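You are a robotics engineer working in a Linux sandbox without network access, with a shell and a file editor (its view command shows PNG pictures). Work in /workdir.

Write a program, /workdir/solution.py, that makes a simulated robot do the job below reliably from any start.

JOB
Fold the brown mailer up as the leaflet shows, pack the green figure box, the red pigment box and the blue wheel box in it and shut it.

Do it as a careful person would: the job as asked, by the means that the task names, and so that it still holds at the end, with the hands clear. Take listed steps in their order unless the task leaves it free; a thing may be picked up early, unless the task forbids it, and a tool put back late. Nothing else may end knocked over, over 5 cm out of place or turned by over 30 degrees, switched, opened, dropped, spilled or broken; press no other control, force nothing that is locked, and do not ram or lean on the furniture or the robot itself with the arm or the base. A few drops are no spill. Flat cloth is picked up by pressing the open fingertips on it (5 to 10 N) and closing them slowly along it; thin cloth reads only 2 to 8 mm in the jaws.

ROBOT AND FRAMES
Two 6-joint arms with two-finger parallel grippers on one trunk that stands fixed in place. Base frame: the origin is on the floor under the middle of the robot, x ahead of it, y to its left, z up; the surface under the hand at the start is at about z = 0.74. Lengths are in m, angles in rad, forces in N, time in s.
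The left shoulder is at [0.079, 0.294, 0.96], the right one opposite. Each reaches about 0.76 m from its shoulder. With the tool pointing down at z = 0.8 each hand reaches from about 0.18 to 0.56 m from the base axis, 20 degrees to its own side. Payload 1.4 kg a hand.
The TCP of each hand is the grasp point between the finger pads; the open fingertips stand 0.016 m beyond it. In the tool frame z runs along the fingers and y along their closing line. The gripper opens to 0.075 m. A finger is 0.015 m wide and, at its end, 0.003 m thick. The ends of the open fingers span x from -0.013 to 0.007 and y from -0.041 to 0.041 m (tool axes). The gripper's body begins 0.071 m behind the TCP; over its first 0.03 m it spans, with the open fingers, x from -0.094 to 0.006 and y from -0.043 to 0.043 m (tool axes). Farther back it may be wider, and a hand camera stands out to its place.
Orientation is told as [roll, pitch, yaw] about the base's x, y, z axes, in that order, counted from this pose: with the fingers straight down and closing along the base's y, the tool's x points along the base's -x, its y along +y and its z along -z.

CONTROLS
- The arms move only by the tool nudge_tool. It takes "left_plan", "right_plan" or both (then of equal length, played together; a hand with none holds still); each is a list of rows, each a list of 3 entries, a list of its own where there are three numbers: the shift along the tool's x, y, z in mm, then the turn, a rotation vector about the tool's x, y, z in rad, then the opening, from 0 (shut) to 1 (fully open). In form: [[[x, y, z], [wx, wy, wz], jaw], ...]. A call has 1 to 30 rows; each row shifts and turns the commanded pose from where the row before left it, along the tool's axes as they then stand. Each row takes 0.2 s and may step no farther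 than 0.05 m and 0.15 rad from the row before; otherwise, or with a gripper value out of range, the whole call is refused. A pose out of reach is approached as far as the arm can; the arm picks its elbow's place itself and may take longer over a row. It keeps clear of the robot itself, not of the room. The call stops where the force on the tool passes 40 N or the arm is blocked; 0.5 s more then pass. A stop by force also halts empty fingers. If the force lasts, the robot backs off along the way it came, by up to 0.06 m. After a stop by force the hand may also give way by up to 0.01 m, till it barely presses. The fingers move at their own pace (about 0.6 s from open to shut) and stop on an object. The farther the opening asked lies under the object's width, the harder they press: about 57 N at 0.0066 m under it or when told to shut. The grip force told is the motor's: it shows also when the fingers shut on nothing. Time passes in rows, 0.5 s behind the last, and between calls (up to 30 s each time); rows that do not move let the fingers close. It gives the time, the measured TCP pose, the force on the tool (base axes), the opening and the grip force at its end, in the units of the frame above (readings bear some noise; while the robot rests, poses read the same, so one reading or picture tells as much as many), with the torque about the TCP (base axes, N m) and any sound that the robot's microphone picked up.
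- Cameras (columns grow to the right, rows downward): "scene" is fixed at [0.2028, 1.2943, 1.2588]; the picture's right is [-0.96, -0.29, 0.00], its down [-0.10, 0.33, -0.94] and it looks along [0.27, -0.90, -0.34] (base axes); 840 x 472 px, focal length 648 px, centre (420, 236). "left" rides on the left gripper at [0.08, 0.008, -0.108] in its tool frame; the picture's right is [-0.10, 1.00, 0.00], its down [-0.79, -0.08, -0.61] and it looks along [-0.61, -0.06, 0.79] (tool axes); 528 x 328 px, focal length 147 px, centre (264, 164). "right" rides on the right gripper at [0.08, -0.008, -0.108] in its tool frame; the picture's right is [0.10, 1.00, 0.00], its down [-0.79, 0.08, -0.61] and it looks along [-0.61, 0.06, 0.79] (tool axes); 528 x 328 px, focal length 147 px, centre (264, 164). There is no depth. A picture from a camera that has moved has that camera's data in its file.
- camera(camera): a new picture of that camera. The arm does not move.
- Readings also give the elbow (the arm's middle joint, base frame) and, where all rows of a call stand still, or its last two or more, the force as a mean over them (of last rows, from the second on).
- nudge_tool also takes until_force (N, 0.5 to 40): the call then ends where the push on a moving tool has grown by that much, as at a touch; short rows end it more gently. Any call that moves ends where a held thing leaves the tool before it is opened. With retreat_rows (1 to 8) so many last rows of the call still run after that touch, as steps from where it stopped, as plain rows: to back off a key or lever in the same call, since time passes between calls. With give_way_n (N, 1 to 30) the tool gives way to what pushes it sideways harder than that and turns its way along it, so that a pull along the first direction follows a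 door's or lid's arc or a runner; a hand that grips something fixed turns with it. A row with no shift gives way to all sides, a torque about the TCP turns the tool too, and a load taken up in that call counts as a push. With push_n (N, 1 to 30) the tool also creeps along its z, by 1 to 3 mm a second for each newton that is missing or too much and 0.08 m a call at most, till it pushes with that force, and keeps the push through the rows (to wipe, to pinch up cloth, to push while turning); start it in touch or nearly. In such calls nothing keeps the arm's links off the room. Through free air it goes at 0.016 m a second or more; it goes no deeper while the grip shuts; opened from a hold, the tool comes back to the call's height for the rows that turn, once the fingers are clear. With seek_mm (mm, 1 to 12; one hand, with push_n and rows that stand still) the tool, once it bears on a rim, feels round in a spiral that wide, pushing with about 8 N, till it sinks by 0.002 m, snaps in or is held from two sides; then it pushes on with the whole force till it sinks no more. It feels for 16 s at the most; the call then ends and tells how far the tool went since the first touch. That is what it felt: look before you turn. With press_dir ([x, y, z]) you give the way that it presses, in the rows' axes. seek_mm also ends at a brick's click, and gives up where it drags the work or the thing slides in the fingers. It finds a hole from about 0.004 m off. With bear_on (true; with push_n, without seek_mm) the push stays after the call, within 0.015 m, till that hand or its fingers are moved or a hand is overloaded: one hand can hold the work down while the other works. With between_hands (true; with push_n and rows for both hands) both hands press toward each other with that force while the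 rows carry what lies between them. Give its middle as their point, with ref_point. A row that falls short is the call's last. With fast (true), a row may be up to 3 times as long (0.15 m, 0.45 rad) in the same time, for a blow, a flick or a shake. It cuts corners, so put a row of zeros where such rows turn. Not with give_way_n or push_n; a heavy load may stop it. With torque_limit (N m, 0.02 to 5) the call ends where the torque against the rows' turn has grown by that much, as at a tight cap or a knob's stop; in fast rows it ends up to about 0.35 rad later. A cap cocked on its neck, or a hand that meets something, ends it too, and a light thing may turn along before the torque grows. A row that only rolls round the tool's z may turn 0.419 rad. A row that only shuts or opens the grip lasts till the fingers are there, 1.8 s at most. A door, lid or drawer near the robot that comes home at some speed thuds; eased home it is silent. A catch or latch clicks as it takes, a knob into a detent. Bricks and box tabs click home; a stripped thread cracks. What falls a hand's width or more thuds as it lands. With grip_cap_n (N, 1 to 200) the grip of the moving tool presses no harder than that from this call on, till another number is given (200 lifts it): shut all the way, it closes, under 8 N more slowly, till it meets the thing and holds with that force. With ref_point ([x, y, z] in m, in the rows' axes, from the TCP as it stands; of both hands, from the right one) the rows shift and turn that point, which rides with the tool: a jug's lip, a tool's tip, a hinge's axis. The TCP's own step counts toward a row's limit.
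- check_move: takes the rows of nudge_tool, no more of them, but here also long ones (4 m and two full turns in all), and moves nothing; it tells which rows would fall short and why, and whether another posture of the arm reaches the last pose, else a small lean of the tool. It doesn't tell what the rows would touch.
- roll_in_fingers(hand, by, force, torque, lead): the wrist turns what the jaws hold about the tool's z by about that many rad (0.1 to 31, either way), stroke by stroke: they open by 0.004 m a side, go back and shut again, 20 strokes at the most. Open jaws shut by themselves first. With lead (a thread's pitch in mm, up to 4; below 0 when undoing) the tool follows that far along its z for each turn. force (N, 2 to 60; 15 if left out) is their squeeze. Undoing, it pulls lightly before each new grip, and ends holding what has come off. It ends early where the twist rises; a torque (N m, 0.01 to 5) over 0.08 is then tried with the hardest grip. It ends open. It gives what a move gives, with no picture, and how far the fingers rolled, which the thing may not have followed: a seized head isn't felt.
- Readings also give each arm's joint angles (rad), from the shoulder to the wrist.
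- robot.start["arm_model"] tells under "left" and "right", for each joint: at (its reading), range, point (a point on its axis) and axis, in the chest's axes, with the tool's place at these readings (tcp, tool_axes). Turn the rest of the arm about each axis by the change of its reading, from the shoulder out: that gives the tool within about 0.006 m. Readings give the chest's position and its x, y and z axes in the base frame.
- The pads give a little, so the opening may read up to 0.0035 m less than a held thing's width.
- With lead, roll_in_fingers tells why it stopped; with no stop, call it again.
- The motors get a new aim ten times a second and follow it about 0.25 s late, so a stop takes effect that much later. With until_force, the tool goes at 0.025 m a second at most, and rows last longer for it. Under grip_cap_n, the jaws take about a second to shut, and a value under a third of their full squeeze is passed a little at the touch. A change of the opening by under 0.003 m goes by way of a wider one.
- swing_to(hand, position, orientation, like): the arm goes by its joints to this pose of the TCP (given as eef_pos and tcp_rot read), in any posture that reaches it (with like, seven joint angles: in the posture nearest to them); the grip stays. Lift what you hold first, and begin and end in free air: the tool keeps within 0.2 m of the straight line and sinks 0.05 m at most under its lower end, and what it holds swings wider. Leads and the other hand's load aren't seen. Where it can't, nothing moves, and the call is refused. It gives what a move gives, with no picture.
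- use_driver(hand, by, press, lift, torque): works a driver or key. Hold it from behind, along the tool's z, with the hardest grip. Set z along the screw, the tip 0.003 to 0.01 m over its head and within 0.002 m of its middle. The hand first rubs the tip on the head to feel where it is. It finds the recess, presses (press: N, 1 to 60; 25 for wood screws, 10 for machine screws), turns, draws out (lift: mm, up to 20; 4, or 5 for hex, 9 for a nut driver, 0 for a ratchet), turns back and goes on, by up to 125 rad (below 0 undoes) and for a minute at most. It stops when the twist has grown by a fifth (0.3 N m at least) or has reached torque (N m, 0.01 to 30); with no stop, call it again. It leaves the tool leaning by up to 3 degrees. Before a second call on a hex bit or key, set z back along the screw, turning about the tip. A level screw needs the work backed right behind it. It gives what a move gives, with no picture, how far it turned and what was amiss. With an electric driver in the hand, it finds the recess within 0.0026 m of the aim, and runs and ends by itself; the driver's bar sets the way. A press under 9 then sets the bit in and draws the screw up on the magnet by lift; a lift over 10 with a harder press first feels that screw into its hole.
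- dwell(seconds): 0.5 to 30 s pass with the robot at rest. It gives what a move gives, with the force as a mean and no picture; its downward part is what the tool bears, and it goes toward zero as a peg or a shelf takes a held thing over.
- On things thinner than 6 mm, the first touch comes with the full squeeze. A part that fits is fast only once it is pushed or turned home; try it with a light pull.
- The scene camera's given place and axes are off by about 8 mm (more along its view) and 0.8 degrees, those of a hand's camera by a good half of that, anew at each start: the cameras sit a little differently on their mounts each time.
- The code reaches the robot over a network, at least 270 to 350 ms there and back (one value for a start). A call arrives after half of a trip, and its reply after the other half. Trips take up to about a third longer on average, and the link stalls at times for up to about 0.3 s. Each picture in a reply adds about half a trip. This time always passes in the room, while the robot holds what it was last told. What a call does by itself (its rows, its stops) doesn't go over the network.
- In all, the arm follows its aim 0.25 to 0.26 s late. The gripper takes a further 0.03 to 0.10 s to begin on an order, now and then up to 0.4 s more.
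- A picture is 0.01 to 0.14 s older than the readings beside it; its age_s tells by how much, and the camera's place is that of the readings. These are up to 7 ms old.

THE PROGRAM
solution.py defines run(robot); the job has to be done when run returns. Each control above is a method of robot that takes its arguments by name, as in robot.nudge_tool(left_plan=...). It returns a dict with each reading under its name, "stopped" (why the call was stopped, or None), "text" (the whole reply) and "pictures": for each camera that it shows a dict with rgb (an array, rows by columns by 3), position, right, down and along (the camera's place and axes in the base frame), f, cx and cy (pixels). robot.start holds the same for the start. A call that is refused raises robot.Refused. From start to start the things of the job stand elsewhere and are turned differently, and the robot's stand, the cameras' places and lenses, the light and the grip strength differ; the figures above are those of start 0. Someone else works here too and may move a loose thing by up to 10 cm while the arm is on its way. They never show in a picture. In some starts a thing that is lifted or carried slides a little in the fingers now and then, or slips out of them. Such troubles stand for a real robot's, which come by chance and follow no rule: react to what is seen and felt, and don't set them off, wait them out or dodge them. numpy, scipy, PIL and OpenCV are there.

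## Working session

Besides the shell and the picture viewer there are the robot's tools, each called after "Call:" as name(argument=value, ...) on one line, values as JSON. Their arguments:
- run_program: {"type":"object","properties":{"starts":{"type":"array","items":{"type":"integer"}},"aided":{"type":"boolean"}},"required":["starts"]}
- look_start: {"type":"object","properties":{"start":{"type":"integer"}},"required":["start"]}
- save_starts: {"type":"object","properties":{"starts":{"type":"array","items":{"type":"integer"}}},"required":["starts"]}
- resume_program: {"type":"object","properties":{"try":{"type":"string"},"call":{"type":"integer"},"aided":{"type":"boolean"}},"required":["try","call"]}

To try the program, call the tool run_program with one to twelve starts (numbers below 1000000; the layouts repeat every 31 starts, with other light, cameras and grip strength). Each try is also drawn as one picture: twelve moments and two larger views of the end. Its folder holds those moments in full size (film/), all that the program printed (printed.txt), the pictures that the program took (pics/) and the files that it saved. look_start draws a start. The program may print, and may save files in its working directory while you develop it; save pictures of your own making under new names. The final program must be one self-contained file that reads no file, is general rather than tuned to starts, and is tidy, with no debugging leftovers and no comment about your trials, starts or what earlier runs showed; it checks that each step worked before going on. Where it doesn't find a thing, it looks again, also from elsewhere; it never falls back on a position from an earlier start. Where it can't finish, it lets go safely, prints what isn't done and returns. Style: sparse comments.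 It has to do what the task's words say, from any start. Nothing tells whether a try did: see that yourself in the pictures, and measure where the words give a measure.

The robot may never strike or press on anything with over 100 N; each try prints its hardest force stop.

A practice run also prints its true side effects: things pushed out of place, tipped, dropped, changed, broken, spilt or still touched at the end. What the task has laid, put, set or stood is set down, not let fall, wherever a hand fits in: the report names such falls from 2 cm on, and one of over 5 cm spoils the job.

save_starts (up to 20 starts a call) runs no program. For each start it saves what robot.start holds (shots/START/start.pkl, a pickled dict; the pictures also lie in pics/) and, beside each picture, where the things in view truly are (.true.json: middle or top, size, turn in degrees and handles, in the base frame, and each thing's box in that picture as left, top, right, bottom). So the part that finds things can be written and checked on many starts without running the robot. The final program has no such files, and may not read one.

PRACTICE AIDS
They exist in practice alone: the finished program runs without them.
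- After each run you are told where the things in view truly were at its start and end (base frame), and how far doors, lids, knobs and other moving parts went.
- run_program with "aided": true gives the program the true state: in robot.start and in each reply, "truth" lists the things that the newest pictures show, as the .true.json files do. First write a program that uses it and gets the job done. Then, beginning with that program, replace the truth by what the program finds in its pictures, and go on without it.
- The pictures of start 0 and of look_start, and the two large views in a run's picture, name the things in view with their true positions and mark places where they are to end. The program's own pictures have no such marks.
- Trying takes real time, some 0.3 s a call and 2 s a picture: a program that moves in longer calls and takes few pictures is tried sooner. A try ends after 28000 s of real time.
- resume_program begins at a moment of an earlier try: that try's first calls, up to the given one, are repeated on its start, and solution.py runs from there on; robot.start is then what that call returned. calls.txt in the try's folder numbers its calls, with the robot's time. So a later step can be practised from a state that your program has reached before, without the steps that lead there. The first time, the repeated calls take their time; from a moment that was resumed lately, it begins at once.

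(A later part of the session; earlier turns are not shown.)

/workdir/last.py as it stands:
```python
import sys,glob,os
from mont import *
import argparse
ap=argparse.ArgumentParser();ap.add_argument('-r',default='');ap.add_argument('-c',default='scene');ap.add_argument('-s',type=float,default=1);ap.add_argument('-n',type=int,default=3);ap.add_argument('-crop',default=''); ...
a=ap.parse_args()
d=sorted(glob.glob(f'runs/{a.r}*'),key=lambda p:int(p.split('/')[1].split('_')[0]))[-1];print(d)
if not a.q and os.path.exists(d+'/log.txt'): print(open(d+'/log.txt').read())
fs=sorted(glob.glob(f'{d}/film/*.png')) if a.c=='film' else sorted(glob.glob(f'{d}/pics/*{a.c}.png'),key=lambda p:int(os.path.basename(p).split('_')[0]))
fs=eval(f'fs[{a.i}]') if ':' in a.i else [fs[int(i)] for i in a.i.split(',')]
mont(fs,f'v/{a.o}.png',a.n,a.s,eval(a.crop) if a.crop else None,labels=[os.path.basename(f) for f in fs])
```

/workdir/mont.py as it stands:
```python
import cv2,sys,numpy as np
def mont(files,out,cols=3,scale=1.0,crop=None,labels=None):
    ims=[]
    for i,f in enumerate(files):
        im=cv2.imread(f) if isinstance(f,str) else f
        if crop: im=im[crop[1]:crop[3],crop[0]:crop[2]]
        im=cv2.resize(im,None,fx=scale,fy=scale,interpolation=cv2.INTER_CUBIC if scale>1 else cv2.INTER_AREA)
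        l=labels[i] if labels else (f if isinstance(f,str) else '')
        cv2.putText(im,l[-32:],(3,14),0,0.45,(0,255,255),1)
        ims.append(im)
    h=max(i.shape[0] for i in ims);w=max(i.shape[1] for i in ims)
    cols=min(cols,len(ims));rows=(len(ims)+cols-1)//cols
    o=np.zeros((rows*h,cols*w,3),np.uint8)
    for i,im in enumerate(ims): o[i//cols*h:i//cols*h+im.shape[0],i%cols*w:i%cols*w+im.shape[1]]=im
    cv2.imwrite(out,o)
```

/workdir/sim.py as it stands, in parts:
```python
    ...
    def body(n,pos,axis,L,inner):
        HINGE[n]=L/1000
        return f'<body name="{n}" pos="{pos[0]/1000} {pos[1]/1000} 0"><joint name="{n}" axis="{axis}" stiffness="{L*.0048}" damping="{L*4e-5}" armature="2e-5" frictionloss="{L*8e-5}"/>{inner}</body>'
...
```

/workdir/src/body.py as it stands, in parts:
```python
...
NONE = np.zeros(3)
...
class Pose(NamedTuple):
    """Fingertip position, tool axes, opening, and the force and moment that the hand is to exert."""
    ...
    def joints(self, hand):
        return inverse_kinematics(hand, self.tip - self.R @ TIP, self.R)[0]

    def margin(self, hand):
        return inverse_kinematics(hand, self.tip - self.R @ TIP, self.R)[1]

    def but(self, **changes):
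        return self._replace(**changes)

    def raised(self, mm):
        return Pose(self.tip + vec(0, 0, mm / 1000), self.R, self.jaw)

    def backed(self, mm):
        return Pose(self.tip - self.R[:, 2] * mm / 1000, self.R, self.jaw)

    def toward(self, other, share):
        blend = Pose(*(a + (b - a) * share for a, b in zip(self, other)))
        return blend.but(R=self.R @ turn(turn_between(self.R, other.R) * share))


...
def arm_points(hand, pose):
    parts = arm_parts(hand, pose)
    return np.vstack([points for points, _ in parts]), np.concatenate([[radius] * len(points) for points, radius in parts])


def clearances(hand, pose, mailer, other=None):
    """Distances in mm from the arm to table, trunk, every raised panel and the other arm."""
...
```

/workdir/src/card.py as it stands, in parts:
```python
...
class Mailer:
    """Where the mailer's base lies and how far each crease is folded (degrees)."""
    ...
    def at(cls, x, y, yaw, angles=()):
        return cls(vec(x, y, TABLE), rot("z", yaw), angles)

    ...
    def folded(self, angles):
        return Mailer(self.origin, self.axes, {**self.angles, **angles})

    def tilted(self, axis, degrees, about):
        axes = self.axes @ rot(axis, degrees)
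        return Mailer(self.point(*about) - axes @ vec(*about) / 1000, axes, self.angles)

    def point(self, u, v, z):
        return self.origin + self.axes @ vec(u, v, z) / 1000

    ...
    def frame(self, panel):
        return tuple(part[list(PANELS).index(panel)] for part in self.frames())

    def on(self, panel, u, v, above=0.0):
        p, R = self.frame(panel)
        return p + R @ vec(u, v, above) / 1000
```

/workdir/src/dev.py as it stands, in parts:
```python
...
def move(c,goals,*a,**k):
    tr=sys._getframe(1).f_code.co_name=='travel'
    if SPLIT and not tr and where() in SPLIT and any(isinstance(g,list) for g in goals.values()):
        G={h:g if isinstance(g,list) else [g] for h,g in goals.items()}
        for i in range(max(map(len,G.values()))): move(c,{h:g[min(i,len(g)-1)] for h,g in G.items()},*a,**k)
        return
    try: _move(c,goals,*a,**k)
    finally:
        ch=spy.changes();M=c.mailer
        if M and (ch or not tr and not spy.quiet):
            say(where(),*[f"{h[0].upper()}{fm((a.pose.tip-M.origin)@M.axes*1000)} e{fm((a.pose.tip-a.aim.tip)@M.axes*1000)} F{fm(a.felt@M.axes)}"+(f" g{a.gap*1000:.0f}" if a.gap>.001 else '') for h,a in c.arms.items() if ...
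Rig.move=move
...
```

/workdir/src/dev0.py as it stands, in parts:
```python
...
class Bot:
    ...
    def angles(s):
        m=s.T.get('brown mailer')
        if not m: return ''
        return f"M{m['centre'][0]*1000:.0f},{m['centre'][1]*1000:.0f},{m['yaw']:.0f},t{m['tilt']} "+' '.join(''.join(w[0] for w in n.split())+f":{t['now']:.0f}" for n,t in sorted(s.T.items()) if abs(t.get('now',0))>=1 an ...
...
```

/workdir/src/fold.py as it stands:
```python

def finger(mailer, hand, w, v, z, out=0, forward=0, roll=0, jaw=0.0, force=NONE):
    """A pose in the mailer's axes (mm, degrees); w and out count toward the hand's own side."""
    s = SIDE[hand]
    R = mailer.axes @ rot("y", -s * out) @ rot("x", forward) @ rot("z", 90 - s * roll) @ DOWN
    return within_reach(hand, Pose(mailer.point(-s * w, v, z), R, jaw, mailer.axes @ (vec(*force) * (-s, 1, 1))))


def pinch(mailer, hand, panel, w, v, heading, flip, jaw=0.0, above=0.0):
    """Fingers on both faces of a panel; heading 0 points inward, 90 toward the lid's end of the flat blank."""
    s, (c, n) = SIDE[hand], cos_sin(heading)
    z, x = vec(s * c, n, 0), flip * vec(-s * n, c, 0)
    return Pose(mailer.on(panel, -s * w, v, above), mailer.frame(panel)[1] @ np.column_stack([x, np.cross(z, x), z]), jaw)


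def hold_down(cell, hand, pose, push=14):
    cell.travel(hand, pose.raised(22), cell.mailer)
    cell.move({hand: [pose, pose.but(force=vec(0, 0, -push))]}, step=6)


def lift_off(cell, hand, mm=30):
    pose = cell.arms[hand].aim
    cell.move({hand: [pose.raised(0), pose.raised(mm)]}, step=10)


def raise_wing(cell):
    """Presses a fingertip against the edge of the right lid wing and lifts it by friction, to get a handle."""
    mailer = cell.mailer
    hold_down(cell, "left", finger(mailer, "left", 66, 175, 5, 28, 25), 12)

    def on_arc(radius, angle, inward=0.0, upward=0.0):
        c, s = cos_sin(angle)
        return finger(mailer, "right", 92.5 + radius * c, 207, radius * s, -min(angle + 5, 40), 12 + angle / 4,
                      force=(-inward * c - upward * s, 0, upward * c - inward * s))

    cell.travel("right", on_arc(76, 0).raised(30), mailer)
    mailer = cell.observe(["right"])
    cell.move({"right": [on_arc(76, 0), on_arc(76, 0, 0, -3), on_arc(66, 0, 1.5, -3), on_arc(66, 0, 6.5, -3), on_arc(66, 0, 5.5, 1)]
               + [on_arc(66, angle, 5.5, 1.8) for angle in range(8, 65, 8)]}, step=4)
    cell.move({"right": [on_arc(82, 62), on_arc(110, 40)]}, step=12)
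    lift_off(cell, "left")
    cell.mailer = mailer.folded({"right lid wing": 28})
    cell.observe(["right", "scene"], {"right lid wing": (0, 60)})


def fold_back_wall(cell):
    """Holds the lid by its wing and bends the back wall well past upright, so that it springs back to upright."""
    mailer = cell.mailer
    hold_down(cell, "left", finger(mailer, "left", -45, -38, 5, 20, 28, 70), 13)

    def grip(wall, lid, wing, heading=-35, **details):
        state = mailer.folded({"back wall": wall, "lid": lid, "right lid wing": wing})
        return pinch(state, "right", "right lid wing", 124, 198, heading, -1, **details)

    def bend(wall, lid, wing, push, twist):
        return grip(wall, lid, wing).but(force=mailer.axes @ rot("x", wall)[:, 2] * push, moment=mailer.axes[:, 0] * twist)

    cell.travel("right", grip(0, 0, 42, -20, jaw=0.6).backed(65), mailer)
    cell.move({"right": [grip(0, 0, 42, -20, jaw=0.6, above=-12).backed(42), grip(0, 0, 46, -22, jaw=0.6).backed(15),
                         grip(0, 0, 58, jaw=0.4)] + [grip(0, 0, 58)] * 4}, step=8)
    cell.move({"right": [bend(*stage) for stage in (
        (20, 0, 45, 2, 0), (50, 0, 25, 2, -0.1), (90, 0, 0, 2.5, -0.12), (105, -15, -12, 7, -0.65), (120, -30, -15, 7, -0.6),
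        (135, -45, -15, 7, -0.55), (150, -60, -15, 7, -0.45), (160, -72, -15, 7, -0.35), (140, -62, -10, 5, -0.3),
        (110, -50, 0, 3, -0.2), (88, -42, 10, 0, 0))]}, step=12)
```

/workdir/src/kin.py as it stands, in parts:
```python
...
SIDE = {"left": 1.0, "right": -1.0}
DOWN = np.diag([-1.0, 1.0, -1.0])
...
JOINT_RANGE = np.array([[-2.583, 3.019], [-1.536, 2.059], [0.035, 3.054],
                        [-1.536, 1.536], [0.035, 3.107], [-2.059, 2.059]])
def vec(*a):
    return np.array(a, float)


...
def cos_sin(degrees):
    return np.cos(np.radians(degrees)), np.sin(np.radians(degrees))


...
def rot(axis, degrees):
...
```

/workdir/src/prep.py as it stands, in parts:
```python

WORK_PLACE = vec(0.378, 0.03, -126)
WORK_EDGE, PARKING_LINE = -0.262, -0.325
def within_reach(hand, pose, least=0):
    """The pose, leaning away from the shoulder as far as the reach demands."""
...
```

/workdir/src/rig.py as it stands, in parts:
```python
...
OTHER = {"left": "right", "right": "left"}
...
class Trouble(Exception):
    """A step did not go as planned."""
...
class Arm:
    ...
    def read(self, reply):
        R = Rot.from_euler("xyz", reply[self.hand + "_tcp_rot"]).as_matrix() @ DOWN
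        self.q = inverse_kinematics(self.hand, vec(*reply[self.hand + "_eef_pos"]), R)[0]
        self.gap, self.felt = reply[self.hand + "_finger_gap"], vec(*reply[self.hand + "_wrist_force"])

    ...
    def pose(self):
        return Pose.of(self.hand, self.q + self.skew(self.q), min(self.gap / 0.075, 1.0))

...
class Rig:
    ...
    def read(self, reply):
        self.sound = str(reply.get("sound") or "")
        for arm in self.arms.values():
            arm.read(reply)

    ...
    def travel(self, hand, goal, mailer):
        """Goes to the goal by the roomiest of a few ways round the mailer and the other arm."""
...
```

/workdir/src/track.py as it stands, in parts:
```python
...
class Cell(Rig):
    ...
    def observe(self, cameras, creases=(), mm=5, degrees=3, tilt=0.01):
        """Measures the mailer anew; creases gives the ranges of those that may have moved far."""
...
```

```bash
cd /workdir && cat > /tmp/t4.py <<'E'
exec(open('/workdir/lib.py').read());np.set_printoptions(precision=2)
S=[(0,0,42,-20),(0,0,46,-22),(0,0,52,-28),(0,0,58,-35),(20,0,45,-35),(50,0,25,-35),(90,0,0,-35),(120,-30,-15,-35),(160,-72,-15,-35),(88,-42,10,-35)]
for pl in((.378,.03,-123),(.378,.03,-126),(.378,.03,-130),(.40,.03,-126),(.40,.05,-128),(.42,.03,-130)):
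    M=Mailer.at(*pl);o=[]
    for w,l,g,h in S:
        p=pinch(M.folded({"back wall":w,"lid":l,"right lid wing":g}),'right','right lid wing',124,198,h,-1);q=p.joints('right');m=np.r_[q-JOINT_RANGE[:,0],JOINT_RANGE[:,1]-q];k=m.argmin()
        o.append(f"{p.margin('right'):.2f}{'-+'[k//6]}{k%6+1}")
    print(pl,*o)
E
python /tmp/t4.py
```

```text
(0.378, 0.03, -123) 0.65-5 0.70-5 0.49+4 0.03+4 0.75+4 0.83-5 0.49+3 0.53+3 0.39+3 0.57-5
(0.378, 0.03, -126) 0.65-5 0.70-5 0.61+4 0.24+4 0.80-5 0.86-5 0.44+3 0.48+3 0.35+3 0.59-5
(0.378, 0.03, -130) 0.66-5 0.70-5 0.74-5 0.43+4 0.81-5 0.77+3 0.39+3 0.42+3 0.30+3 0.63-5
(0.4, 0.03, -126) 0.65-5 0.70-5 0.51+4 0.02+4 0.77+4 0.85-5 0.52+3 0.56+3 0.43+3 0.59-5
(0.4, 0.05, -128) 0.66-5 0.70-5 0.66+4 0.26+4 0.81-5 0.91-5 0.52+3 0.55+3 0.43+3 0.64-5
(0.42, 0.03, -130) 0.66-5 0.70-5 0.60+4 0.14+4 0.81-5 0.89-5 0.54+3 0.57+3 0.45+3 0.63-5
```

```bash
cd /workdir && sed -i 's/grip(0, 0, 58/grip(0, 0, 53/g' src/fold.py && sed -i 's/vec(0.378, 0.03, -126)/vec(0.378, 0.03, -127)/' src/prep.py && ./x 'raise_wing(c);mark("w");fold_back_wall(c);c.picture("scene")' -s fold_back_wall -r 035_start21:end -d 21 -real 035_start21:end -t 19 | awk '!s[$0]++' | cut -c1-150
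```

```text
fold_back_wa R154,215,41 e1,2,1 F-1,-0,0 g45 
fold_back_wa R125,203,34 e1,-0,-0 F-0,0,0 g45 
fold_back_wa R116,199,22 e5,1,-4 F1,1,-0 g30 rlw:37
fold_back_wa R115,199,25 e3,1,-2 F1,0,0 g2 rlw:53
fold_back_wa R115,199,25 e3,1,-2 F0,1,-0 g2 
fold_back_wa R115,199,25 e3,1,-2 F2,1,-1 g2 
fold_back_wa R115,199,25 e3,1,-2 F2,-0,0 g2 
fold_back_wa R120,181,67 e5,-1,-2 F2,-2,-2 g2 rlw:46 l:4 bw:16
fold_back_wa R126,140,111 e5,1,-4 F0,4,1 g1 rlw:26 l:6 bw:45 M:384,29,-124,0
fold_back_wa R127,64,138 e3,3,-0 F11,3,11 rlw:2 bw:85 M:385,33,-122,0
fold_back_wa R126,41,134 e2,-8,-1 F-3,4,-1 g1 rlw:-12 l:-27 bw:115
fold_back_wa R127,26,124 e4,-8,-4 F9,3,4 g2 rlw:-15 l:-42 bw:130 M:382,34,-123,0
fold_back_wa R127,14,113 e4,-5,-3 F1,4,5 g1 rbe:-3 lbe:-3 l:-55 bw:142
fold_back_wa R124,6,105 e1,-0,4 F-5,4,14 g2 rlw:-13 rbe:-7 lbe:-8 l:-61 bw:150 M:382,39,-122,0
fold_back_wa R121,5,99 e-2,2,9 F6,5,14 g1 rbe:-11 lbe:-13 l:-67 bw:154 M:382,43,-121,0
fold_back_wa R123,23,112 e-0,-1,2 F-4,1,9 g1 rlw:-8 rbe:-2 lbe:-2 l:-59 bw:136
fold_back_wa R127,67,124 e3,-1,-2 F-1,0,1 g1 rlw:2 l:-44 bw:104
fold_back_wa R129,99,120 e6,-5,-4 F-3,-2,-2 g1 rlw:11 l:-40 bw:84 M:385,41,-123,0
== end 192 t65.4
 sim 66 real 34
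```

Call:
resume_program(try="035_start21", call=160, aided=true)

```text
start 21: the program ran to its end; ended at 426 s after 32 calls; force stops 0; side effects: mailer is still touched; picture: runs/037_start21/film.png
truly, at the start (base frame, m): brown mailer middle [0.433, 0.253, 0.741], turned -86.0 degrees; green figure box middle [0.36, -0.09, 0.748], turned -18.0 degrees; brown mailer inside top [0.437, 0.253, 0.743], turned -86.0 degrees; red pigment box middle [0.724, -0.081, 0.748], turned 67.0 degrees; blue wheel box middle [0.598, -0.004, 0.748], turned -85.0 degrees; brown mailer front wall middle [0.335, 0.246, 0.741], turned to 0.0 degrees (shut 90.0, open 0.0); brown mailer left front ear middle [0.327, 0.373, 0.741], turned to -0.0 degrees (shut 90.0, open 0.0); brown mailer right front ear middle [0.346, 0.118, 0.741], turned to -0.0 degrees (shut 90.0, open 0.0); brown mailer left outer wall middle [0.423, 0.392, 0.741], turned to 0.0 degrees (shut 90.0, open 0.0); brown mailer right outer wall middle [0.443, 0.113, 0.741], turned to 0.0 degrees (shut 90.0, open 0.0); brown mailer left wall top middle [0.42, 0.432, 0.741], turned to 0.0 degrees (shut 90.0, open 0.0); brown mailer back wall middle [0.531, 0.26, 0.741], turned to -0.0 degrees (shut 90.0, open 0.0); brown mailer right wall top middle [0.446, 0.073, 0.741], turned to 0.0 degrees (shut 90.0, open 0.0); brown mailer right inner wall middle [0.449, 0.034, 0.741], turned to 0.0 degrees (shut 90.0, open 0.0); brown mailer left inner wall middle [0.417, 0.471, 0.741], turned to 0.0 degrees (shut 90.0, open 0.0); brown mailer left back ear middle [0.52, 0.387, 0.741], turned to 0.0 degrees (shut 90.0, open 0.0)
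truly, at the end (base frame, m): brown mailer middle [0.381, 0.03, 0.742], turned -124.0 degrees; green figure box middle [0.351, -0.327, 0.748], turned 0.0 degrees; brown mailer inside top [0.384, 0.028, 0.743], turned -124.0 degrees; red pigment box middle [0.57, -0.326, 0.748], turned 0.0 degrees; blue wheel box middle [0.459, -0.326, 0.748], turned -2.0 degrees; brown mailer front wall middle [0.3, 0.085, 0.741], turned to 0.0 degrees (shut 90.0, open 0.0); brown mailer right front ear middle [0.229, -0.021, 0.742], turned to 0.1 degrees (shut 90.0, open 0.0); brown mailer right outer wall middle [0.302, -0.086, 0.741], turned to 0.0 degrees (shut 90.0, open 0.0); brown mailer right back ear middle [0.389, -0.13, 0.742], turned to 0.1 degrees (shut 90.0, open 0.0); brown mailer right wall top middle [0.28, -0.119, 0.741], turned to -0.0 degrees (shut 90.0, open 0.0); brown mailer back wall middle [0.462, -0.025, 0.742], turned to -0.0 degrees (shut 90.0, open 0.0); brown mailer right lid wing middle [0.475, -0.177, 0.748], turned to 13.2 degrees (shut 90.0, open 0.0); brown mailer left front ear middle [0.373, 0.19, 0.742], turned to 0.1 degrees (shut 90.0, open 0.0); brown mailer right inner wall middle [0.258, -0.151, 0.741], turned to -0.0 degrees (shut 90.0, open 0.0); brown mailer left outer wall middle [0.459, 0.146, 0.742], turned to -0.0 degrees (shut 90.0, open 0.0); brown mailer lid middle [0.542, -0.079, 0.742], turned to 0.0 degrees (shut 90.0, open 0.0)
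truly, parts that move: brown mailer front wall turns from 90 (shut) to 0 (open) degrees: 0 at the start, 0 to 0 on the way, 0 at the end; brown mailer left front ear turns from 90 (shut) to 0 (open) degrees: -0 at the start, -0 to 0.1 on the way, 0.1 at the end; brown mailer right front ear turns from 90 (shut) to 0 (open) degrees: -0 at the start, -0 to 0.1 on the way, 0.1 at the end; brown mailer left outer wall turns from 90 (shut) to 0 (open) degrees: 0 at the start, 0 to 0 on the way, -0 at the end; brown mailer right outer wall turns from 90 (shut) to 0 (open) degrees: 0 at the start, 0 to 0 on the way, 0 at the end; brown mailer left wall top turns from 90 (shut) to 0 (open) degrees: 0 at the start, 0 to 0.2 on the way, 0.2 at the end; brown mailer back wall turns from 90 (shut) to 0 (open) degrees: -0 at the start, -0 to -0 on the way, -0 at the end; brown mailer right wall top turns from 90 (shut) to 0 (open) degrees: 0 at the start, 0 to 0 on the way, -0 at the end
```

```bash
cd /workdir && ./lg | awk '!s[$0]++'; python last.py -c film -i=-1: -q
```

```text
# runs/037_start21
start M:380,30,-124,0
hold_down L-67,175,7 e-1,-0,2 F-3,-1,14 
 est-true 0.3,1.3,0.5 s0.89
raise_wing R99,203,45 e-23,-4,-15 F1,-1,-0 rlw:13
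raise_wing R176,206,69 e-1,-1,-2 F-2,1,-1 
lift_off L-64,172,34 e3,-1,-1 F-1,2,-1 
 est-true -0.4,1.4,0.6 s0.73
== w 170 t384.0
hold_down L45,-37,10 e0,1,5 F-0,-5,22 
fold_back_wa R152,212,40 e-1,-1,0 F0,-1,0 g45 
fold_back_wa R124,202,36 e-0,-2,2 F0,-1,0 g45 
fold_back_wa R111,196,30 e-0,-2,3 F1,-2,1 g30 
fold_back_wa R111,197,29 e-1,-1,3 F-0,1,-0 
fold_back_wa R111,197,29 e-1,-1,3 F1,-0,0 
fold_back_wa R111,197,29 e-1,-1,2 F-1,-0,-0 
fold_back_wa R111,197,29 e-1,-1,2 F0,-1,-1 
fold_back_wa R112,178,77 e-3,-4,7 F-2,1,-0 
fold_back_wa R119,129,118 e-2,-10,4 F-0,0,0 
fold_back_wa R126,46,135 e2,-15,-3 F0,1,0 
fold_back_wa R144,0,117 e21,-49,-19 F1,-2,-0 
fold_back_wa R150,-14,106 e27,-47,-22 F1,-1,0 
fold_back_wa R154,-22,90 e31,-40,-26 F1,0,2 
fold_back_wa R156,-26,72 e33,-33,-29 F-1,2,-0 
fold_back_wa R155,-24,61 e32,-28,-29 F-0,-0,0 
fold_back_wa R145,-4,87 e21,-28,-23 F-1,-0,1 
fold_back_wa R131,48,119 e7,-21,-6 F1,-1,-0 
fold_back_wa R123,101,125 e-0,-3,1 F1,-0,-0 
== end 192 t425.0
runs/037_start21
```

```bash
cd /workdir && python - <<'E'
s=open('src/fold.py').read()
a=s.index('def hold_down');b=s.index('def lift_off')
s=s[:a]+'''def hold_down(cell, hand, pose, push=14):
    cell.travel(hand, pose.raised(22), cell.mailer)
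    cell.move({hand: [pose, pose.but(force=vec(0, 0, -push / 2))]}, step=6)
    missing = np.clip(push - cell.arms[hand].felt[2], 0, push)
    cell.move({hand: pose.but(force=vec(0, 0, -push / 2 - 0.8 * missing))})


'''+s[b:]
s=s.replace("-min(angle + 5, 40), 12 + angle / 4","-min(angle + 8, 40), 24").replace("range(8, 65, 8)","range(8, 49, 8)").replace("on_arc(82, 62), on_arc(110, 40)","on_arc(82, 48), on_arc(110, 35)")
a=s.index('    cell.travel("right", grip(');b=s.index('    cell.move({"right": [bend')
s=s[:a]+'''    def scoop(radius, angle):
        pose, (c, s) = grip(0, 0, 42, -20, jaw=0.4), cos_sin(angle)
        return pose.but(tip=mailer.point(92.5 + radius * c, 205, radius * s)).by_finger(NONE - (0, 0, 1))

    cell.travel("right", scoop(85, 20), mailer)
    cell.move({"right": [scoop(76, 5), scoop(57, 5), scoop(55, 20), scoop(52, 34), scoop(40, 34), grip(0, 0, 53, jaw=0.25)]
               + [grip(0, 0, 53)] * 4}, step=7)
    if cell.arms["right"].gap < 0.0005:
        raise Trouble("the lid wing is not in the jaws")
'''+s[b:]
open('src/fold.py','w').write(s)
s=open('src/body.py').read()
s=s.replace('''    def toward(''','''    def by_finger(self, side):
        """Puts the tip of the finger that lies toward this side where the point between the tips was."""
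        return self.but(tip=self.tip - self.R[:, 1] * np.sign(self.R[:, 1] @ side) * 0.0375 * self.jaw)

    def toward(''')
open('src/body.py','w').write(s)
s=open('src/dev.py').read()
s=s.replace('''g{a.gap*1000:.0f}" if a.gap>.001''','''g{a.gap*1000:.2g}" if a.gap>.0003''')
open('src/dev.py','w').write(s)
E
./x 'raise_wing(c);mark("w");fold_back_wall(c);c.picture("scene")' -s fold_back_wall,raise_wing -r 035_start21:end
```

```text
resume 035_start21 160
```

Call:
resume_program(try="035_start21", call=160, aided=true)

```text
start 21: the program ran to its end; ended at 420 s after 35 calls; force stops 0; side effects: mailer is still touched; picture: runs/038_start21/film.png
truly, at the start (base frame, m): brown mailer middle [0.433, 0.253, 0.741], turned -86.0 degrees; green figure box middle [0.36, -0.09, 0.748], turned -18.0 degrees; brown mailer inside top [0.437, 0.253, 0.743], turned -86.0 degrees; red pigment box middle [0.724, -0.081, 0.748], turned 67.0 degrees; blue wheel box middle [0.598, -0.004, 0.748], turned -85.0 degrees; brown mailer front wall middle [0.335, 0.246, 0.741], turned to 0.0 degrees (shut 90.0, open 0.0); brown mailer left front ear middle [0.327, 0.373, 0.741], turned to -0.0 degrees (shut 90.0, open 0.0); brown mailer right front ear middle [0.346, 0.118, 0.741], turned to -0.0 degrees (shut 90.0, open 0.0); brown mailer left outer wall middle [0.423, 0.392, 0.741], turned to 0.0 degrees (shut 90.0, open 0.0); brown mailer right outer wall middle [0.443, 0.113, 0.741], turned to 0.0 degrees (shut 90.0, open 0.0); brown mailer left wall top middle [0.42, 0.432, 0.741], turned to 0.0 degrees (shut 90.0, open 0.0); brown mailer back wall middle [0.531, 0.26, 0.741], turned to -0.0 degrees (shut 90.0, open 0.0); brown mailer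 right wall top middle [0.446, 0.073, 0.741], turned to 0.0 degrees (shut 90.0, open 0.0); brown mailer right inner wall middle [0.449, 0.034, 0.741], turned to 0.0 degrees (shut 90.0, open 0.0); brown mailer left inner wall middle [0.417, 0.471, 0.741], turned to 0.0 degrees (shut 90.0, open 0.0); brown mailer left back ear middle [0.52, 0.387, 0.741], turned to 0.0 degrees (shut 90.0, open 0.0)
truly, at the end (base frame, m): brown mailer middle [0.381, 0.03, 0.741], turned -123.0 degrees; green figure box middle [0.351, -0.327, 0.748], turned 0.0 degrees; brown mailer inside top [0.384, 0.028, 0.743], turned -123.0 degrees; red pigment box middle [0.572, -0.324, 0.748], turned -1.0 degrees; blue wheel box middle [0.459, -0.326, 0.748], turned -2.0 degrees; brown mailer right lid wing middle [0.479, -0.175, 0.745], turned to 7.8 degrees (shut 90.0, open 0.0); brown mailer front wall middle [0.299, 0.084, 0.741], turned to 0.0 degrees (shut 90.0, open 0.0); brown mailer right front ear middle [0.231, -0.024, 0.742], turned to 0.1 degrees (shut 90.0, open 0.0); brown mailer right outer wall middle [0.305, -0.087, 0.741], turned to 0.0 degrees (shut 90.0, open 0.0); brown mailer right back ear middle [0.393, -0.129, 0.742], turned to 0.1 degrees (shut 90.0, open 0.0); brown mailer lid middle [0.544, -0.075, 0.742], turned to 0.0 degrees (shut 90.0, open 0.0); brown mailer right wall top middle [0.283, -0.12, 0.741], turned to -0.0 degrees (shut 90.0, open 0.0); brown mailer back wall middle [0.463, -0.023, 0.742], turned to -0.0 degrees (shut 90.0, open 0.0); brown mailer tuck flap middle [0.622, -0.126, 0.742], turned to 0.2 degrees (shut 90.0, open 0.0); brown mailer left front ear middle [0.37, 0.19, 0.742], turned to 0.1 degrees (shut 90.0, open 0.0); brown mailer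 right inner wall middle [0.262, -0.153, 0.741], turned to -0.0 degrees (shut 90.0, open 0.0)
truly, parts that move: brown mailer front wall turns from 90 (shut) to 0 (open) degrees: 0 at the start, 0 to 0 on the way, 0 at the end; brown mailer left front ear turns from 90 (shut) to 0 (open) degrees: -0 at the start, -0 to 0.1 on the way, 0.1 at the end; brown mailer right front ear turns from 90 (shut) to 0 (open) degrees: -0 at the start, -0 to 0.1 on the way, 0.1 at the end; brown mailer left outer wall turns from 90 (shut) to 0 (open) degrees: 0 at the start, 0 to 0 on the way, 0 at the end; brown mailer right outer wall turns from 90 (shut) to 0 (open) degrees: 0 at the start, 0 to 0 on the way, 0 at the end; brown mailer left wall top turns from 90 (shut) to 0 (open) degrees: 0 at the start, 0 to 0.2 on the way, 0.2 at the end; brown mailer back wall turns from 90 (shut) to 0 (open) degrees: -0 at the start, -0 to -0 on the way, -0 at the end; brown mailer right wall top turns from 90 (shut) to 0 (open) degrees: 0 at the start, 0 to 0 on the way, -0 at the end
```

```bash
cd /workdir && ./lg | grep -E ':|==|TR|est'
```

```text
start M:380,30,-124,0
 est-true -0.4,2.2,0.6 s0.89
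raise_wing R155,204,13 e-3,-3,4 F6,-2,0 rlw:10
raise_wing R152,205,20 e-4,-2,2 F6,-1,0 rlw:17
raise_wing R149,205,27 e-3,-2,0 F7,-1,0 rlw:22
raise_wing R121,206,31 e-28,-1,-4 F2,-0,1 rlw:6
 est-true -0.6,1.0,0.9 s0.74
== w 181 t391.5
fold_back_wa R162,203,39 e-1,-2,-1 F0,-1,-1 g30 rlw:8
fold_back_wa R140,208,28 e6,3,-2 F3,2,-1 g30 rlw:14
fold_back_wa R126,203,37 e1,-2,-4 F1,-1,-2 g30 rlw:8
TROUBLE the lid wing is not in the jaws []
== end 195 t420.2
```

```bash
cd /workdir
python - <<'E'
s=open('src/fold.py').read()
a=s.index('    def on_arc');b=s.index('def fold_back_wall')
s=s[:a]+'''    def on_arc(radius, angle, lean, inward=0.0, upward=0.0):
        c, s = cos_sin(angle)
        return finger(cell.mailer, "right", 92.5 + radius * c, 207, radius * s, -lean, 12,
                      force=(-inward * c - upward * s, 0, upward * c - inward * s))

    def engage(radius, lean, push):
        return [on_arc(radius, 0, lean), on_arc(radius, 0, lean, 0, -3), on_arc(66, 0, lean, 1.5, -3), on_arc(66, 0, lean, push, -3)]

    cell.travel("right", on_arc(76, 0, 6).raised(30), cell.mailer)
    cell.observe(["right"])
    if cell.mailer.angles["right lid wing"] < 10:
        cell.move({"right": engage(76, 6, 6.5)}, step=4)
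        cell.move({"right": [on_arc(66, angle, 6 + 0.6 * angle, 5.5, 1.8) for angle in range(0, 51, 10)]
                   + [on_arc(85, 45, 25), on_arc(90, 15, 0)]}, step=14)
    cell.move({"right": engage(80, -8, 5)}, step=5)
    cell.move({"right": [on_arc(60, angle, -8 + 0.3 * angle, 3 - angle / 25, 1.8) for angle in range(0, 76, 15)]
               + [on_arc(65, 30, 0), on_arc(95, 25, 0)]}, step=12)
    lift_off(cell, "left")
    cell.mailer = cell.mailer.folded({"right lid wing": 35})
    cell.observe(["right", "scene"], {"right lid wing": (0, 70)})


'''+s[b:]
s=s.replace('''    mailer = cell.mailer
    hold_down(cell, "left", finger(mailer, "left", 66''','''    hold_down(cell, "left", finger(cell.mailer, "left", 66''')
a=s.index('    def scoop');b=s.index('    if cell.arms["right"].gap')
s=s[:a]+'''    wing = mailer.angles["right lid wing"]
    near = grip(0, 0, wing, 0, jaw=0.45)
    cell.travel("right", near.backed(55), mailer)
    cell.move({"right": [near.backed(12), grip(0, 0, 50, -20, jaw=0.25), grip(3, 0, 56, jaw=0.15)] + [grip(3, 0, 56)] * 3}, step=8)
'''+s[b:]
open('src/fold.py','w').write(s)
E
./x 'raise_wing(c);mark("w");fold_back_wall(c);c.picture("scene")' -s fold_back_wall -r 035_start21:end
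```

```text
resume 035_start21 160
```

Call:
resume_program(try="035_start21", call=160, aided=true)

```text
start 21: the program ran to its end; ended at 429 s after 34 calls; force stops 0; side effects: mailer is still touched; mailer right dust is still touched; picture: runs/039_start21/film.png
truly, at the start (base frame, m): brown mailer middle [0.433, 0.253, 0.741], turned -86.0 degrees; green figure box middle [0.36, -0.09, 0.748], turned -18.0 degrees; brown mailer inside top [0.437, 0.253, 0.743], turned -86.0 degrees; red pigment box middle [0.724, -0.081, 0.748], turned 67.0 degrees; blue wheel box middle [0.598, -0.004, 0.748], turned -85.0 degrees; brown mailer front wall middle [0.335, 0.246, 0.741], turned to 0.0 degrees (shut 90.0, open 0.0); brown mailer left front ear middle [0.327, 0.373, 0.741], turned to -0.0 degrees (shut 90.0, open 0.0); brown mailer right front ear middle [0.346, 0.118, 0.741], turned to -0.0 degrees (shut 90.0, open 0.0); brown mailer left outer wall middle [0.423, 0.392, 0.741], turned to 0.0 degrees (shut 90.0, open 0.0); brown mailer right outer wall middle [0.443, 0.113, 0.741], turned to 0.0 degrees (shut 90.0, open 0.0); brown mailer left wall top middle [0.42, 0.432, 0.741], turned to 0.0 degrees (shut 90.0, open 0.0); brown mailer back wall middle [0.531, 0.26, 0.741], turned to -0.0 degrees (shut 90.0, open 0.0); brown mailer right wall top middle [0.446, 0.073, 0.741], turned to 0.0 degrees (shut 90.0, open 0.0); brown mailer right inner wall middle [0.449, 0.034, 0.741], turned to 0.0 degrees (shut 90.0, open 0.0); brown mailer left inner wall middle [0.417, 0.471, 0.741], turned to 0.0 degrees (shut 90.0, open 0.0); brown mailer left back ear middle [0.52, 0.387, 0.741], turned to 0.0 degrees (shut 90.0, open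 0.0)
truly, at the end (base frame, m): brown mailer middle [0.383, 0.03, 0.741], turned -122.0 degrees; green figure box middle [0.351, -0.327, 0.748], turned 0.0 degrees; brown mailer inside top [0.387, 0.028, 0.743], turned -122.0 degrees; red pigment box middle [0.57, -0.326, 0.748], turned 0.0 degrees; blue wheel box middle [0.459, -0.326, 0.748], turned -2.0 degrees; brown mailer right lid wing middle [0.402, -0.123, 0.862], turned to 10.7 degrees (shut 90.0, open 0.0); brown mailer front wall middle [0.301, 0.082, 0.742], turned to 1.3 degrees (shut 90.0, open 0.0); brown mailer right front ear middle [0.233, -0.026, 0.742], turned to 0.1 degrees (shut 90.0, open 0.0); brown mailer right back ear middle [0.38, -0.115, 0.777], turned to -30.5 degrees (shut 90.0, open 0.0); brown mailer right outer wall middle [0.308, -0.088, 0.742], turned to 0.0 degrees (shut 90.0, open 0.0); brown mailer back wall middle [0.434, -0.003, 0.778], turned to 91.3 degrees (shut 90.0, open 0.0); brown mailer lid middle [0.469, -0.024, 0.858], turned to -44.8 degrees (shut 90.0, open 0.0); brown mailer right wall top middle [0.287, -0.122, 0.742], turned to -0.0 degrees (shut 90.0, open 0.0); brown mailer tuck flap middle [0.523, -0.058, 0.925], turned to 0.1 degrees (shut 90.0, open 0.0); brown mailer left front ear middle [0.37, 0.189, 0.742], turned to 0.1 degrees (shut 90.0, open 0.0); brown mailer right inner wall middle [0.266, -0.155, 0.742], turned to -0.0 degrees (shut 90.0, open 0.0)
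truly, parts that move: brown mailer front wall turns from 90 (shut) to 0 (open) degrees: 0 at the start, 0 to 4.1 on the way, 1.3 at the end; brown mailer left front ear turns from 90 (shut) to 0 (open) degrees: -0 at the start, -0 to 0.1 on the way, 0.1 at the end; brown mailer right front ear turns from 90 (shut) to 0 (open) degrees: -0 at the start, -0 to 0.1 on the way, 0.1 at the end; brown mailer left outer wall turns from 90 (shut) to 0 (open) degrees: 0 at the start, 0 to 0 on the way, 0 at the end; brown mailer right outer wall turns from 90 (shut) to 0 (open) degrees: 0 at the start, 0 to 0 on the way, 0 at the end; brown mailer left wall top turns from 90 (shut) to 0 (open) degrees: 0 at the start, 0 to 0.2 on the way, 0.2 at the end; brown mailer back wall turns from 90 (shut) to 0 (open) degrees: -0 at the start, -0 to 153.8 on the way, 91.3 at the end; brown mailer right wall top turns from 90 (shut) to 0 (open) degrees: 0 at the start, 0 to 0 on the way, -0 at the end
```

```bash
cd /workdir && ./lg | grep -E ':|==|TR|est|hold'
```

```text
start M:380,30,-124,0
hold_down L-66,175,7 e-0,0,2 F-3,-2,8 
hold_down L-67,176,7 e-1,1,2 F-1,-2,9 
 est-true -0.0,1.2,0.5 bw-3 l+3 s0.89
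raise_wing R179,207,24 e-1,-0,1 F-1,2,-1 rlw:11
raise_wing R153,204,-0 e-5,-3,-0 F5,-1,2 rlw:9
raise_wing R178,206,40 e-1,-1,-0 F-1,1,-1 rlw:34
 est-true -0.2,0.9,0.9 s0.73
== w 172 t388.8
hold_down L46,-39,9 e1,-1,4 F0,-4,16 
hold_down L46,-39,9 e1,-1,4 F-1,-3,15 
fold_back_wa R114,196,25 e1,-2,-1 F2,-2,1 g19 rlw:40
fold_back_wa R112,195,35 e2,-2,-0 F1,-2,-0 g11 rlw:52
fold_back_wa R110,195,35 e-0,-1,0 F-0,-1,-1 g2.1 rlw:56
fold_back_wa R114,183,69 e-1,1,0 F-1,2,-1 g2.1 fw:2 bw:12 l:4 rlw:45 M:381,29,-123,2
fold_back_wa R120,144,116 e-1,5,1 F1,4,-1 g2.1 bw:36 l:9 rlw:27 M:381,30,-123,4
fold_back_wa R124,64,140 e-0,2,2 F-0,2,-1 g2.1 bw:87 l:4 rlw:3 M:382,31,-121,1
fold_back_wa R122,49,137 e-1,0,2 F3,5,5 g2.1 bw:105 l:-15 rlw:-8
fold_back_wa R122,32,129 e-1,-1,1 F1,5,4 g2.1 bw:122 l:-31 rlw:-12
fold_back_wa R123,18,118 e-0,0,1 F2,4,8 g2.1 bw:136 rbe:-3 l:-46
fold_back_wa R123,11,109 e-0,4,8 F13,4,18 g2.1 bw:145 rbe:-20 l:-54
fold_back_wa R123,8,99 e-0,4,9 F13,4,19 g2.1 bw:154 rbe:-50 l:-65
fold_back_wa R123,22,108 e-0,-2,-2 F2,2,3 g2.1 bw:144 rbe:-30 rlw:-8
fold_back_wa R124,62,123 e0,-6,-2 F-1,1,1 g2.1 bw:117 l:-57 rlw:2
fold_back_wa R125,102,124 e1,-2,0 F0,0,1 g2.1 bw:91 l:-45 rlw:11
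== end 194 t428.0
```

```bash
cd /workdir
cat >> src/fold.py <<'E'


def front_grip(mailer, hand, jaw=0.0, heading=HEAD, flip=FLIP):
    return pinch(mailer, hand, "front wall", 45, -104, heading, flip, jaw)


def ear_stroke(mailer, hand, wall):
    """The fingertip's way from behind an ear until the ear nearly lies on its wall."""
    ear, s, d = f"{hand} {wall} ear", SIDE[hand], 1 if wall == "back" else -1
    poses = []
    for angle in np.linspace(mailer.angles[ear] - 22, 166, 11):
        share, state = np.clip(angle / 140, 0, 1), mailer.folded({ear: angle})
        R = finger(mailer, hand, 0, 0, 0, *((45 - 25 * share, 12, 70 * share) if d > 0 else (20, 8, 0))).R
        poses.append(within_reach(hand, Pose(state.on(ear, -s * 142, d * 101, -5), R, force=state.frame(ear)[1][:, 2] * 2 * share)))
    return poses


def side_stroke(mailer, hand):
    """The open hand's way: the inner finger lifts the side wall and rolls it in, the outer one backs it."""
    s, poses = SIDE[hand], []
    for outer, bend, reach, out, forward, gap in ((5, 0, 55, 55, 0, 30), (30, 0, 55, 55, 0, 30), (60, 0, 55, 55, 5, 30), (88, 0, 52, 55, 10, 30),
                                                 (90, 30, 50, 50, 15, 45), (90, 60, 48, 40, 20, 60), (90, 90, 45, 28, 25, 62), (90, 120, 45, 15, 28, 52),
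                                                 (90, 145, 45, 5, 28, 35), (90, 165, 45, 0, 28, 21), (90, 180, 45, 0, 28, 0)):
        state = mailer.folded({f"{hand} outer wall": outer, f"{hand} wall top": bend / 2, f"{hand} inner wall": bend / 2})
        R = mailer.axes @ rot("y", -s * out) @ rot("x", forward) @ rot("z", 90) @ DOWN
        poses.append((state, Pose(state.on(f"{hand} inner wall", -s * (183 + reach), 6, -2), R, gap / 75).by_finger(s * mailer.axes[:, 0])))
    return poses
E
sed -i 's/^def front_grip/HEAD,FLIP=70,1\ndef front_grip/' src/fold.py
python - <<'E'
s=open('/workdir/src/fold.py').read()
s=s.replace('''def finger(''','''def attitude(mailer, hand, out=0, forward=0, roll=0):
    """Fingers down, the hand leaning out to its own side and pointing forward to the lid by so many degrees."""
    return mailer.axes @ rot("y", -SIDE[hand] * out) @ rot("x", forward) @ rot("z", 90 - SIDE[hand] * roll) @ DOWN


def finger(''').replace('''    s = SIDE[hand]
    R = mailer.axes @ rot("y", -s * out) @ rot("x", forward) @ rot("z", 90 - s * roll) @ DOWN
''','''    s, R = SIDE[hand], attitude(mailer, hand, out, forward, roll)
''').replace('finger(mailer, hand, 0, 0, 0, *((45 - 25 * share, 12, 70 * share) if d > 0 else (20, 8, 0))).R','attitude(mailer, hand, *((45 - 25 * share, 12, 70 * share) if d > 0 else (20, 8, 0)))').replace('mailer.axes @ rot("y", -s * out) @ rot("x", forward) @ rot("z", 90) @ DOWN','attitude(mailer, hand, out, forward)')
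open('/workdir/src/fold.py','w').write(s)
E
cat >> lib.py <<'E'
def judge(M,h,p,o=None,ign=()):
    """worst of margin*100 and clearances"""
    if p.margin(h)<0: return round(p.margin(h)*100)-20,'reach'
    d=clearances(h,p,M,o and arm_points(OTHER[h],o));d={k:v for k,v in d.items() if not any(i in k for i in ign)};d['reach']=p.margin(h)*100;k=min(d,key=d.get);return round(d[k]),(''.join(w[0] for w in k.split()) if ' ' in k else k)
E
cat > /tmp/t5.py <<'E'
exec(open('/workdir/lib.py').read())
A={'back wall':86,'lid':-42,'front wall':90,'right back ear':-30,'left back ear':-30,'right front ear':0,'right lid wing':10};h='right';res=[]
for x in(.38,.42,.46):
 for y in(0,.05,.1):
  for yaw in(-120,-105,-90):
   for head,flip in((70,1),(70,-1)):
    M=Mailer.at(x,y,yaw,A);g=front_grip(M,'left',0,head,flip);o=[judge(M,'left',g,None,['front'])]
    for w in('back','front'): o.append(min(judge(M,h,p,g,['ear',w+' wall']) for p in ear_stroke(M,h,w)[::2]))
    M=M.folded({'right back ear':90,'right front ear':90});o.append(min(judge(S,h,p,g,['inner','outer','top','ear','table']) for S,p in side_stroke(M,h)[::2]))
    res.append((min(o)[0],x,y,yaw,flip,o))
for r in sorted(res)[::-1][:10]: print(*r)
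E
python /tmp/t5.py
```

```text
2 0.46 0.1 -90 1 [(42, 'table'), (2, 'rlw'), (9, 'oa'), (6, 'oa')]
2 0.46 0.1 -90 -1 [(33, 'reach'), (2, 'rlw'), (22, 'rlw'), (19, 'oa')]
2 0.46 0.1 -105 1 [(42, 'table'), (2, 'rlw'), (9, 'oa'), (11, 'oa')]
2 0.46 0.05 -90 1 [(42, 'table'), (2, 'rlw'), (9, 'oa'), (4, 'oa')]
2 0.46 0.05 -90 -1 [(18, 'reach'), (2, 'rlw'), (22, 'rlw'), (22, 'oa')]
2 0.46 0.05 -105 1 [(42, 'table'), (2, 'rlw'), (9, 'oa'), (7, 'oa')]
2 0.46 0.05 -105 -1 [(42, 'table'), (2, 'rlw'), (22, 'rlw'), (4, 'oa')]
2 0.46 0 -90 1 [(42, 'table'), (2, 'rlw'), (9, 'oa'), (5, 'oa')]
2 0.46 0 -90 -1 [(4, 'reach'), (2, 'rlw'), (22, 'rlw'), (26, 'oa')]
2 0.46 0 -105 1 [(42, 'table'), (2, 'rlw'), (9, 'oa'), (4, 'oa')]
```

```bash
cd /workdir && sed -i 's/"front wall", 45, -104/"front wall", 55, -104/; s/HEAD,FLIP=70,1/HEAD,FLIP=62,1/' src/fold.py && cat > /tmp/t6.py <<'E'
exec(open('/workdir/lib.py').read())
A={'back wall':86,'lid':-42,'front wall':0,'right back ear':-30,'left back ear':-30,'right lid wing':10};res=[]
for x in(.38,.42,.46):
 for y in(0,.04,.08):
  for yaw in(-135,-125,-110,-95):
   for t in(30,40):
    M=Mailer.at(x,y,yaw,A).tilted('x',-t,(0,61.5,0));w=pinch(M,'right','right lid wing',124,198,-35,-1);g=front_grip(M,'left',.6)
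    o=[judge(M,'right',w,g,['wing']),judge(M,'left',g,w,['front']),judge(M,'left',g.backed(70),w,['front'])]
    res.append((min(o)[0],x,y,yaw,t,o))
for r in sorted(res)[::-1][:10]: print(*r)
E
python /tmp/t6.py
```

```text
10 0.42 0 -125 30 [(27, 'reach'), (29, 'reach'), (10, 'reach')]
4 0.46 0 -125 30 [(4, 'reach'), (27, 'reach'), (8, 'reach')]
3 0.38 0 -125 30 [(27, 'reach'), (10, 'trunk'), (3, 'reach')]
-25 0.38 0 -125 40 [(-25, 'reach'), (34, 'reach'), (16, 'reach')]
-29 0.38 0.04 -125 40 [(17, 'reach'), (20, 'reach'), (-29, 'reach')]
-30 0.42 0.04 -125 40 [(17, 'reach'), (16, 'reach'), (-30, 'reach')]
-35 0.46 0.04 -125 30 [(25, 'reach'), (14, 'reach'), (-35, 'reach')]
-37 0.42 0.04 -125 30 [(25, 'reach'), (17, 'reach'), (-37, 'reach')]
-39 0.38 0.08 -110 30 [(-39, 'reach'), (-32, 'reach'), (-39, 'reach')]
-41 0.38 0.04 -125 30 [(25, 'reach'), (10, 'reach'), (-41, 'reach')]
```

```bash
cd /workdir && cat > /tmp/t6.py <<'E'
exec(open('/workdir/lib.py').read());import itertools
A={'back wall':86,'lid':-40,'front wall':0,'right back ear':-30,'left back ear':-30,'right lid wing':12};res=[]
for x,y,yaw,t,head,flip in itertools.product((.38,.41,.44),(-.02,.01,.04),(-135,-128,-120),(22,28,34,40),(35,50,62,75,90),(1,-1)):
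    M=Mailer.at(x,y,yaw,A).tilted('x',-t,(0,61.5,0));w=pinch(M,'right','right lid wing',124,198,-35,-1);g=front_grip(M,'left',.6,head,flip)
    if min(w.margin('right'),g.margin('left'),g.backed(55).margin('left'))<.12: continue
    o=[judge(M,'right',w,g,['wing']),judge(M,'left',g,w,['front']),judge(M,'left',g.backed(55),w,['front'])]
    res.append((min(o)[0],x,y,yaw,t,head,flip,o))
for r in sorted(res)[::-1][:8]: print(*r)
for r in [r for r in sorted(res)[::-1] if r[5]==62][:4]: print(*r)
E
python /tmp/t6.py
```

```text
29 0.44 0.04 -120 28 62 -1 [(29, 'lid'), (46, 'table'), (49, 'reach')]
29 0.44 0.04 -120 28 50 -1 [(29, 'lid'), (35, 'table'), (35, 'reach')]
29 0.44 0.04 -128 28 75 -1 [(29, 'lid'), (47, 'base'), (44, 'reach')]
29 0.44 0.04 -128 28 62 -1 [(29, 'lid'), (46, 'table'), (43, 'reach')]
29 0.44 0.04 -128 28 50 -1 [(29, 'lid'), (35, 'reach'), (33, 'reach')]
29 0.44 0.04 -128 22 75 -1 [(29, 'lid'), (36, 'table'), (37, 'reach')]
29 0.44 0.04 -135 28 90 -1 [(29, 'lid'), (46, 'reach'), (33, 'reach')]
29 0.44 0.04 -135 28 75 -1 [(29, 'lid'), (47, 'base'), (53, 'reach')]
29 0.44 0.04 -120 28 62 -1 [(29, 'lid'), (46, 'table'), (49, 'reach')]
29 0.44 0.04 -128 28 62 -1 [(29, 'lid'), (46, 'table'), (43, 'reach')]
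29 0.44 0.04 -135 28 62 -1 [(29, 'lid'), (44, 'reach'), (40, 'reach')]
29 0.44 0.01 -128 28 62 -1 [(29, 'lid'), (46, 'table'), (47, 'reach')]
```

```bash
cd /workdir && sed -i 's/HEAD,FLIP=62,1/HEAD,FLIP=62,-1/' src/fold.py && cat > /tmp/t5.py <<'E'
exec(open('/workdir/lib.py').read())
A={'back wall':86,'lid':-42,'front wall':90,'right back ear':-30,'left back ear':-30,'right front ear':0,'right lid wing':10};h='right'
for pl in((.46,0,-90),(.46,-.015,-100),(.46,.05,-95),(.43,.0,-90)):
   for head,flip in((62,1),(45,1),(62,-1),(45,-1)):
    M=Mailer.at(*pl,A);g=front_grip(M,'left',0,head,flip);o=[judge(S,'left',front_grip(S,'left',0,head,flip),None,['front']) for a in(58,90,120) for S in [M.folded({'front wall':a})]]
    for w in('back','front'): o.append(min(judge(M,h,p,g,['ear',w+' wall','wing']) for p in ear_stroke(M,h,w)[::2]))
    M=M.folded({'right back ear':90,'right front ear':90});o.append(min(judge(S,h,p,g,['inner','outer','top','ear','table']) for S,p in side_stroke(M,h)))
    print(pl,head,flip,*[f'{a}{b[:3]}' for a,b in o])
E
python /tmp/t5.py
```

```text
(0.46, 0, -90) 62 1 34tab 41tab 10lid 7lid 34bw 33fw
(0.46, 0, -90) 45 1 33tab 40tab 6llw 7lid 34bw 33fw
(0.46, 0, -90) 62 -1 9rea 10rea -6llw 7lid 34bw 33fw
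(0.46, 0, -90) 45 -1 3tab 15rea 5tab 7lid 34bw 33fw
(0.46, -0.015, -100) 62 1 34tab 41tab -45rea 7lid 34bw 33fw
(0.46, -0.015, -100) 45 1 33tab 40tab -1llw 7lid 34bw 33fw
(0.46, -0.015, -100) 62 -1 30rea 31rea -6llw 7lid 34bw 33fw
(0.46, -0.015, -100) 45 -1 3tab 26tab 5tab 7lid 34bw 33fw
(0.46, 0.05, -95) 62 1 34tab 41tab 2rea 7lid 34bw 33fw
(0.46, 0.05, -95) 45 1 33tab 40tab -3llw 7lid 34bw 33fw
(0.46, 0.05, -95) 62 -1 33tab 38rea -5llw 7lid 34bw 33fw
(0.46, 0.05, -95) 45 -1 3tab 26tab 5tab 7lid 34bw 33fw
(0.43, 0.0, -90) 62 1 34tab 41tab 11lid 7lid 34bw 33fw
(0.43, 0.0, -90) 45 1 33tab 40tab 7llw 7lid 34bw 33fw
(0.43, 0.0, -90) 62 -1 5rea 7rea -5llw 7lid 34bw 33fw
(0.43, 0.0, -90) 45 -1 3tab 12rea 5tab 7lid 34bw 33fw
```

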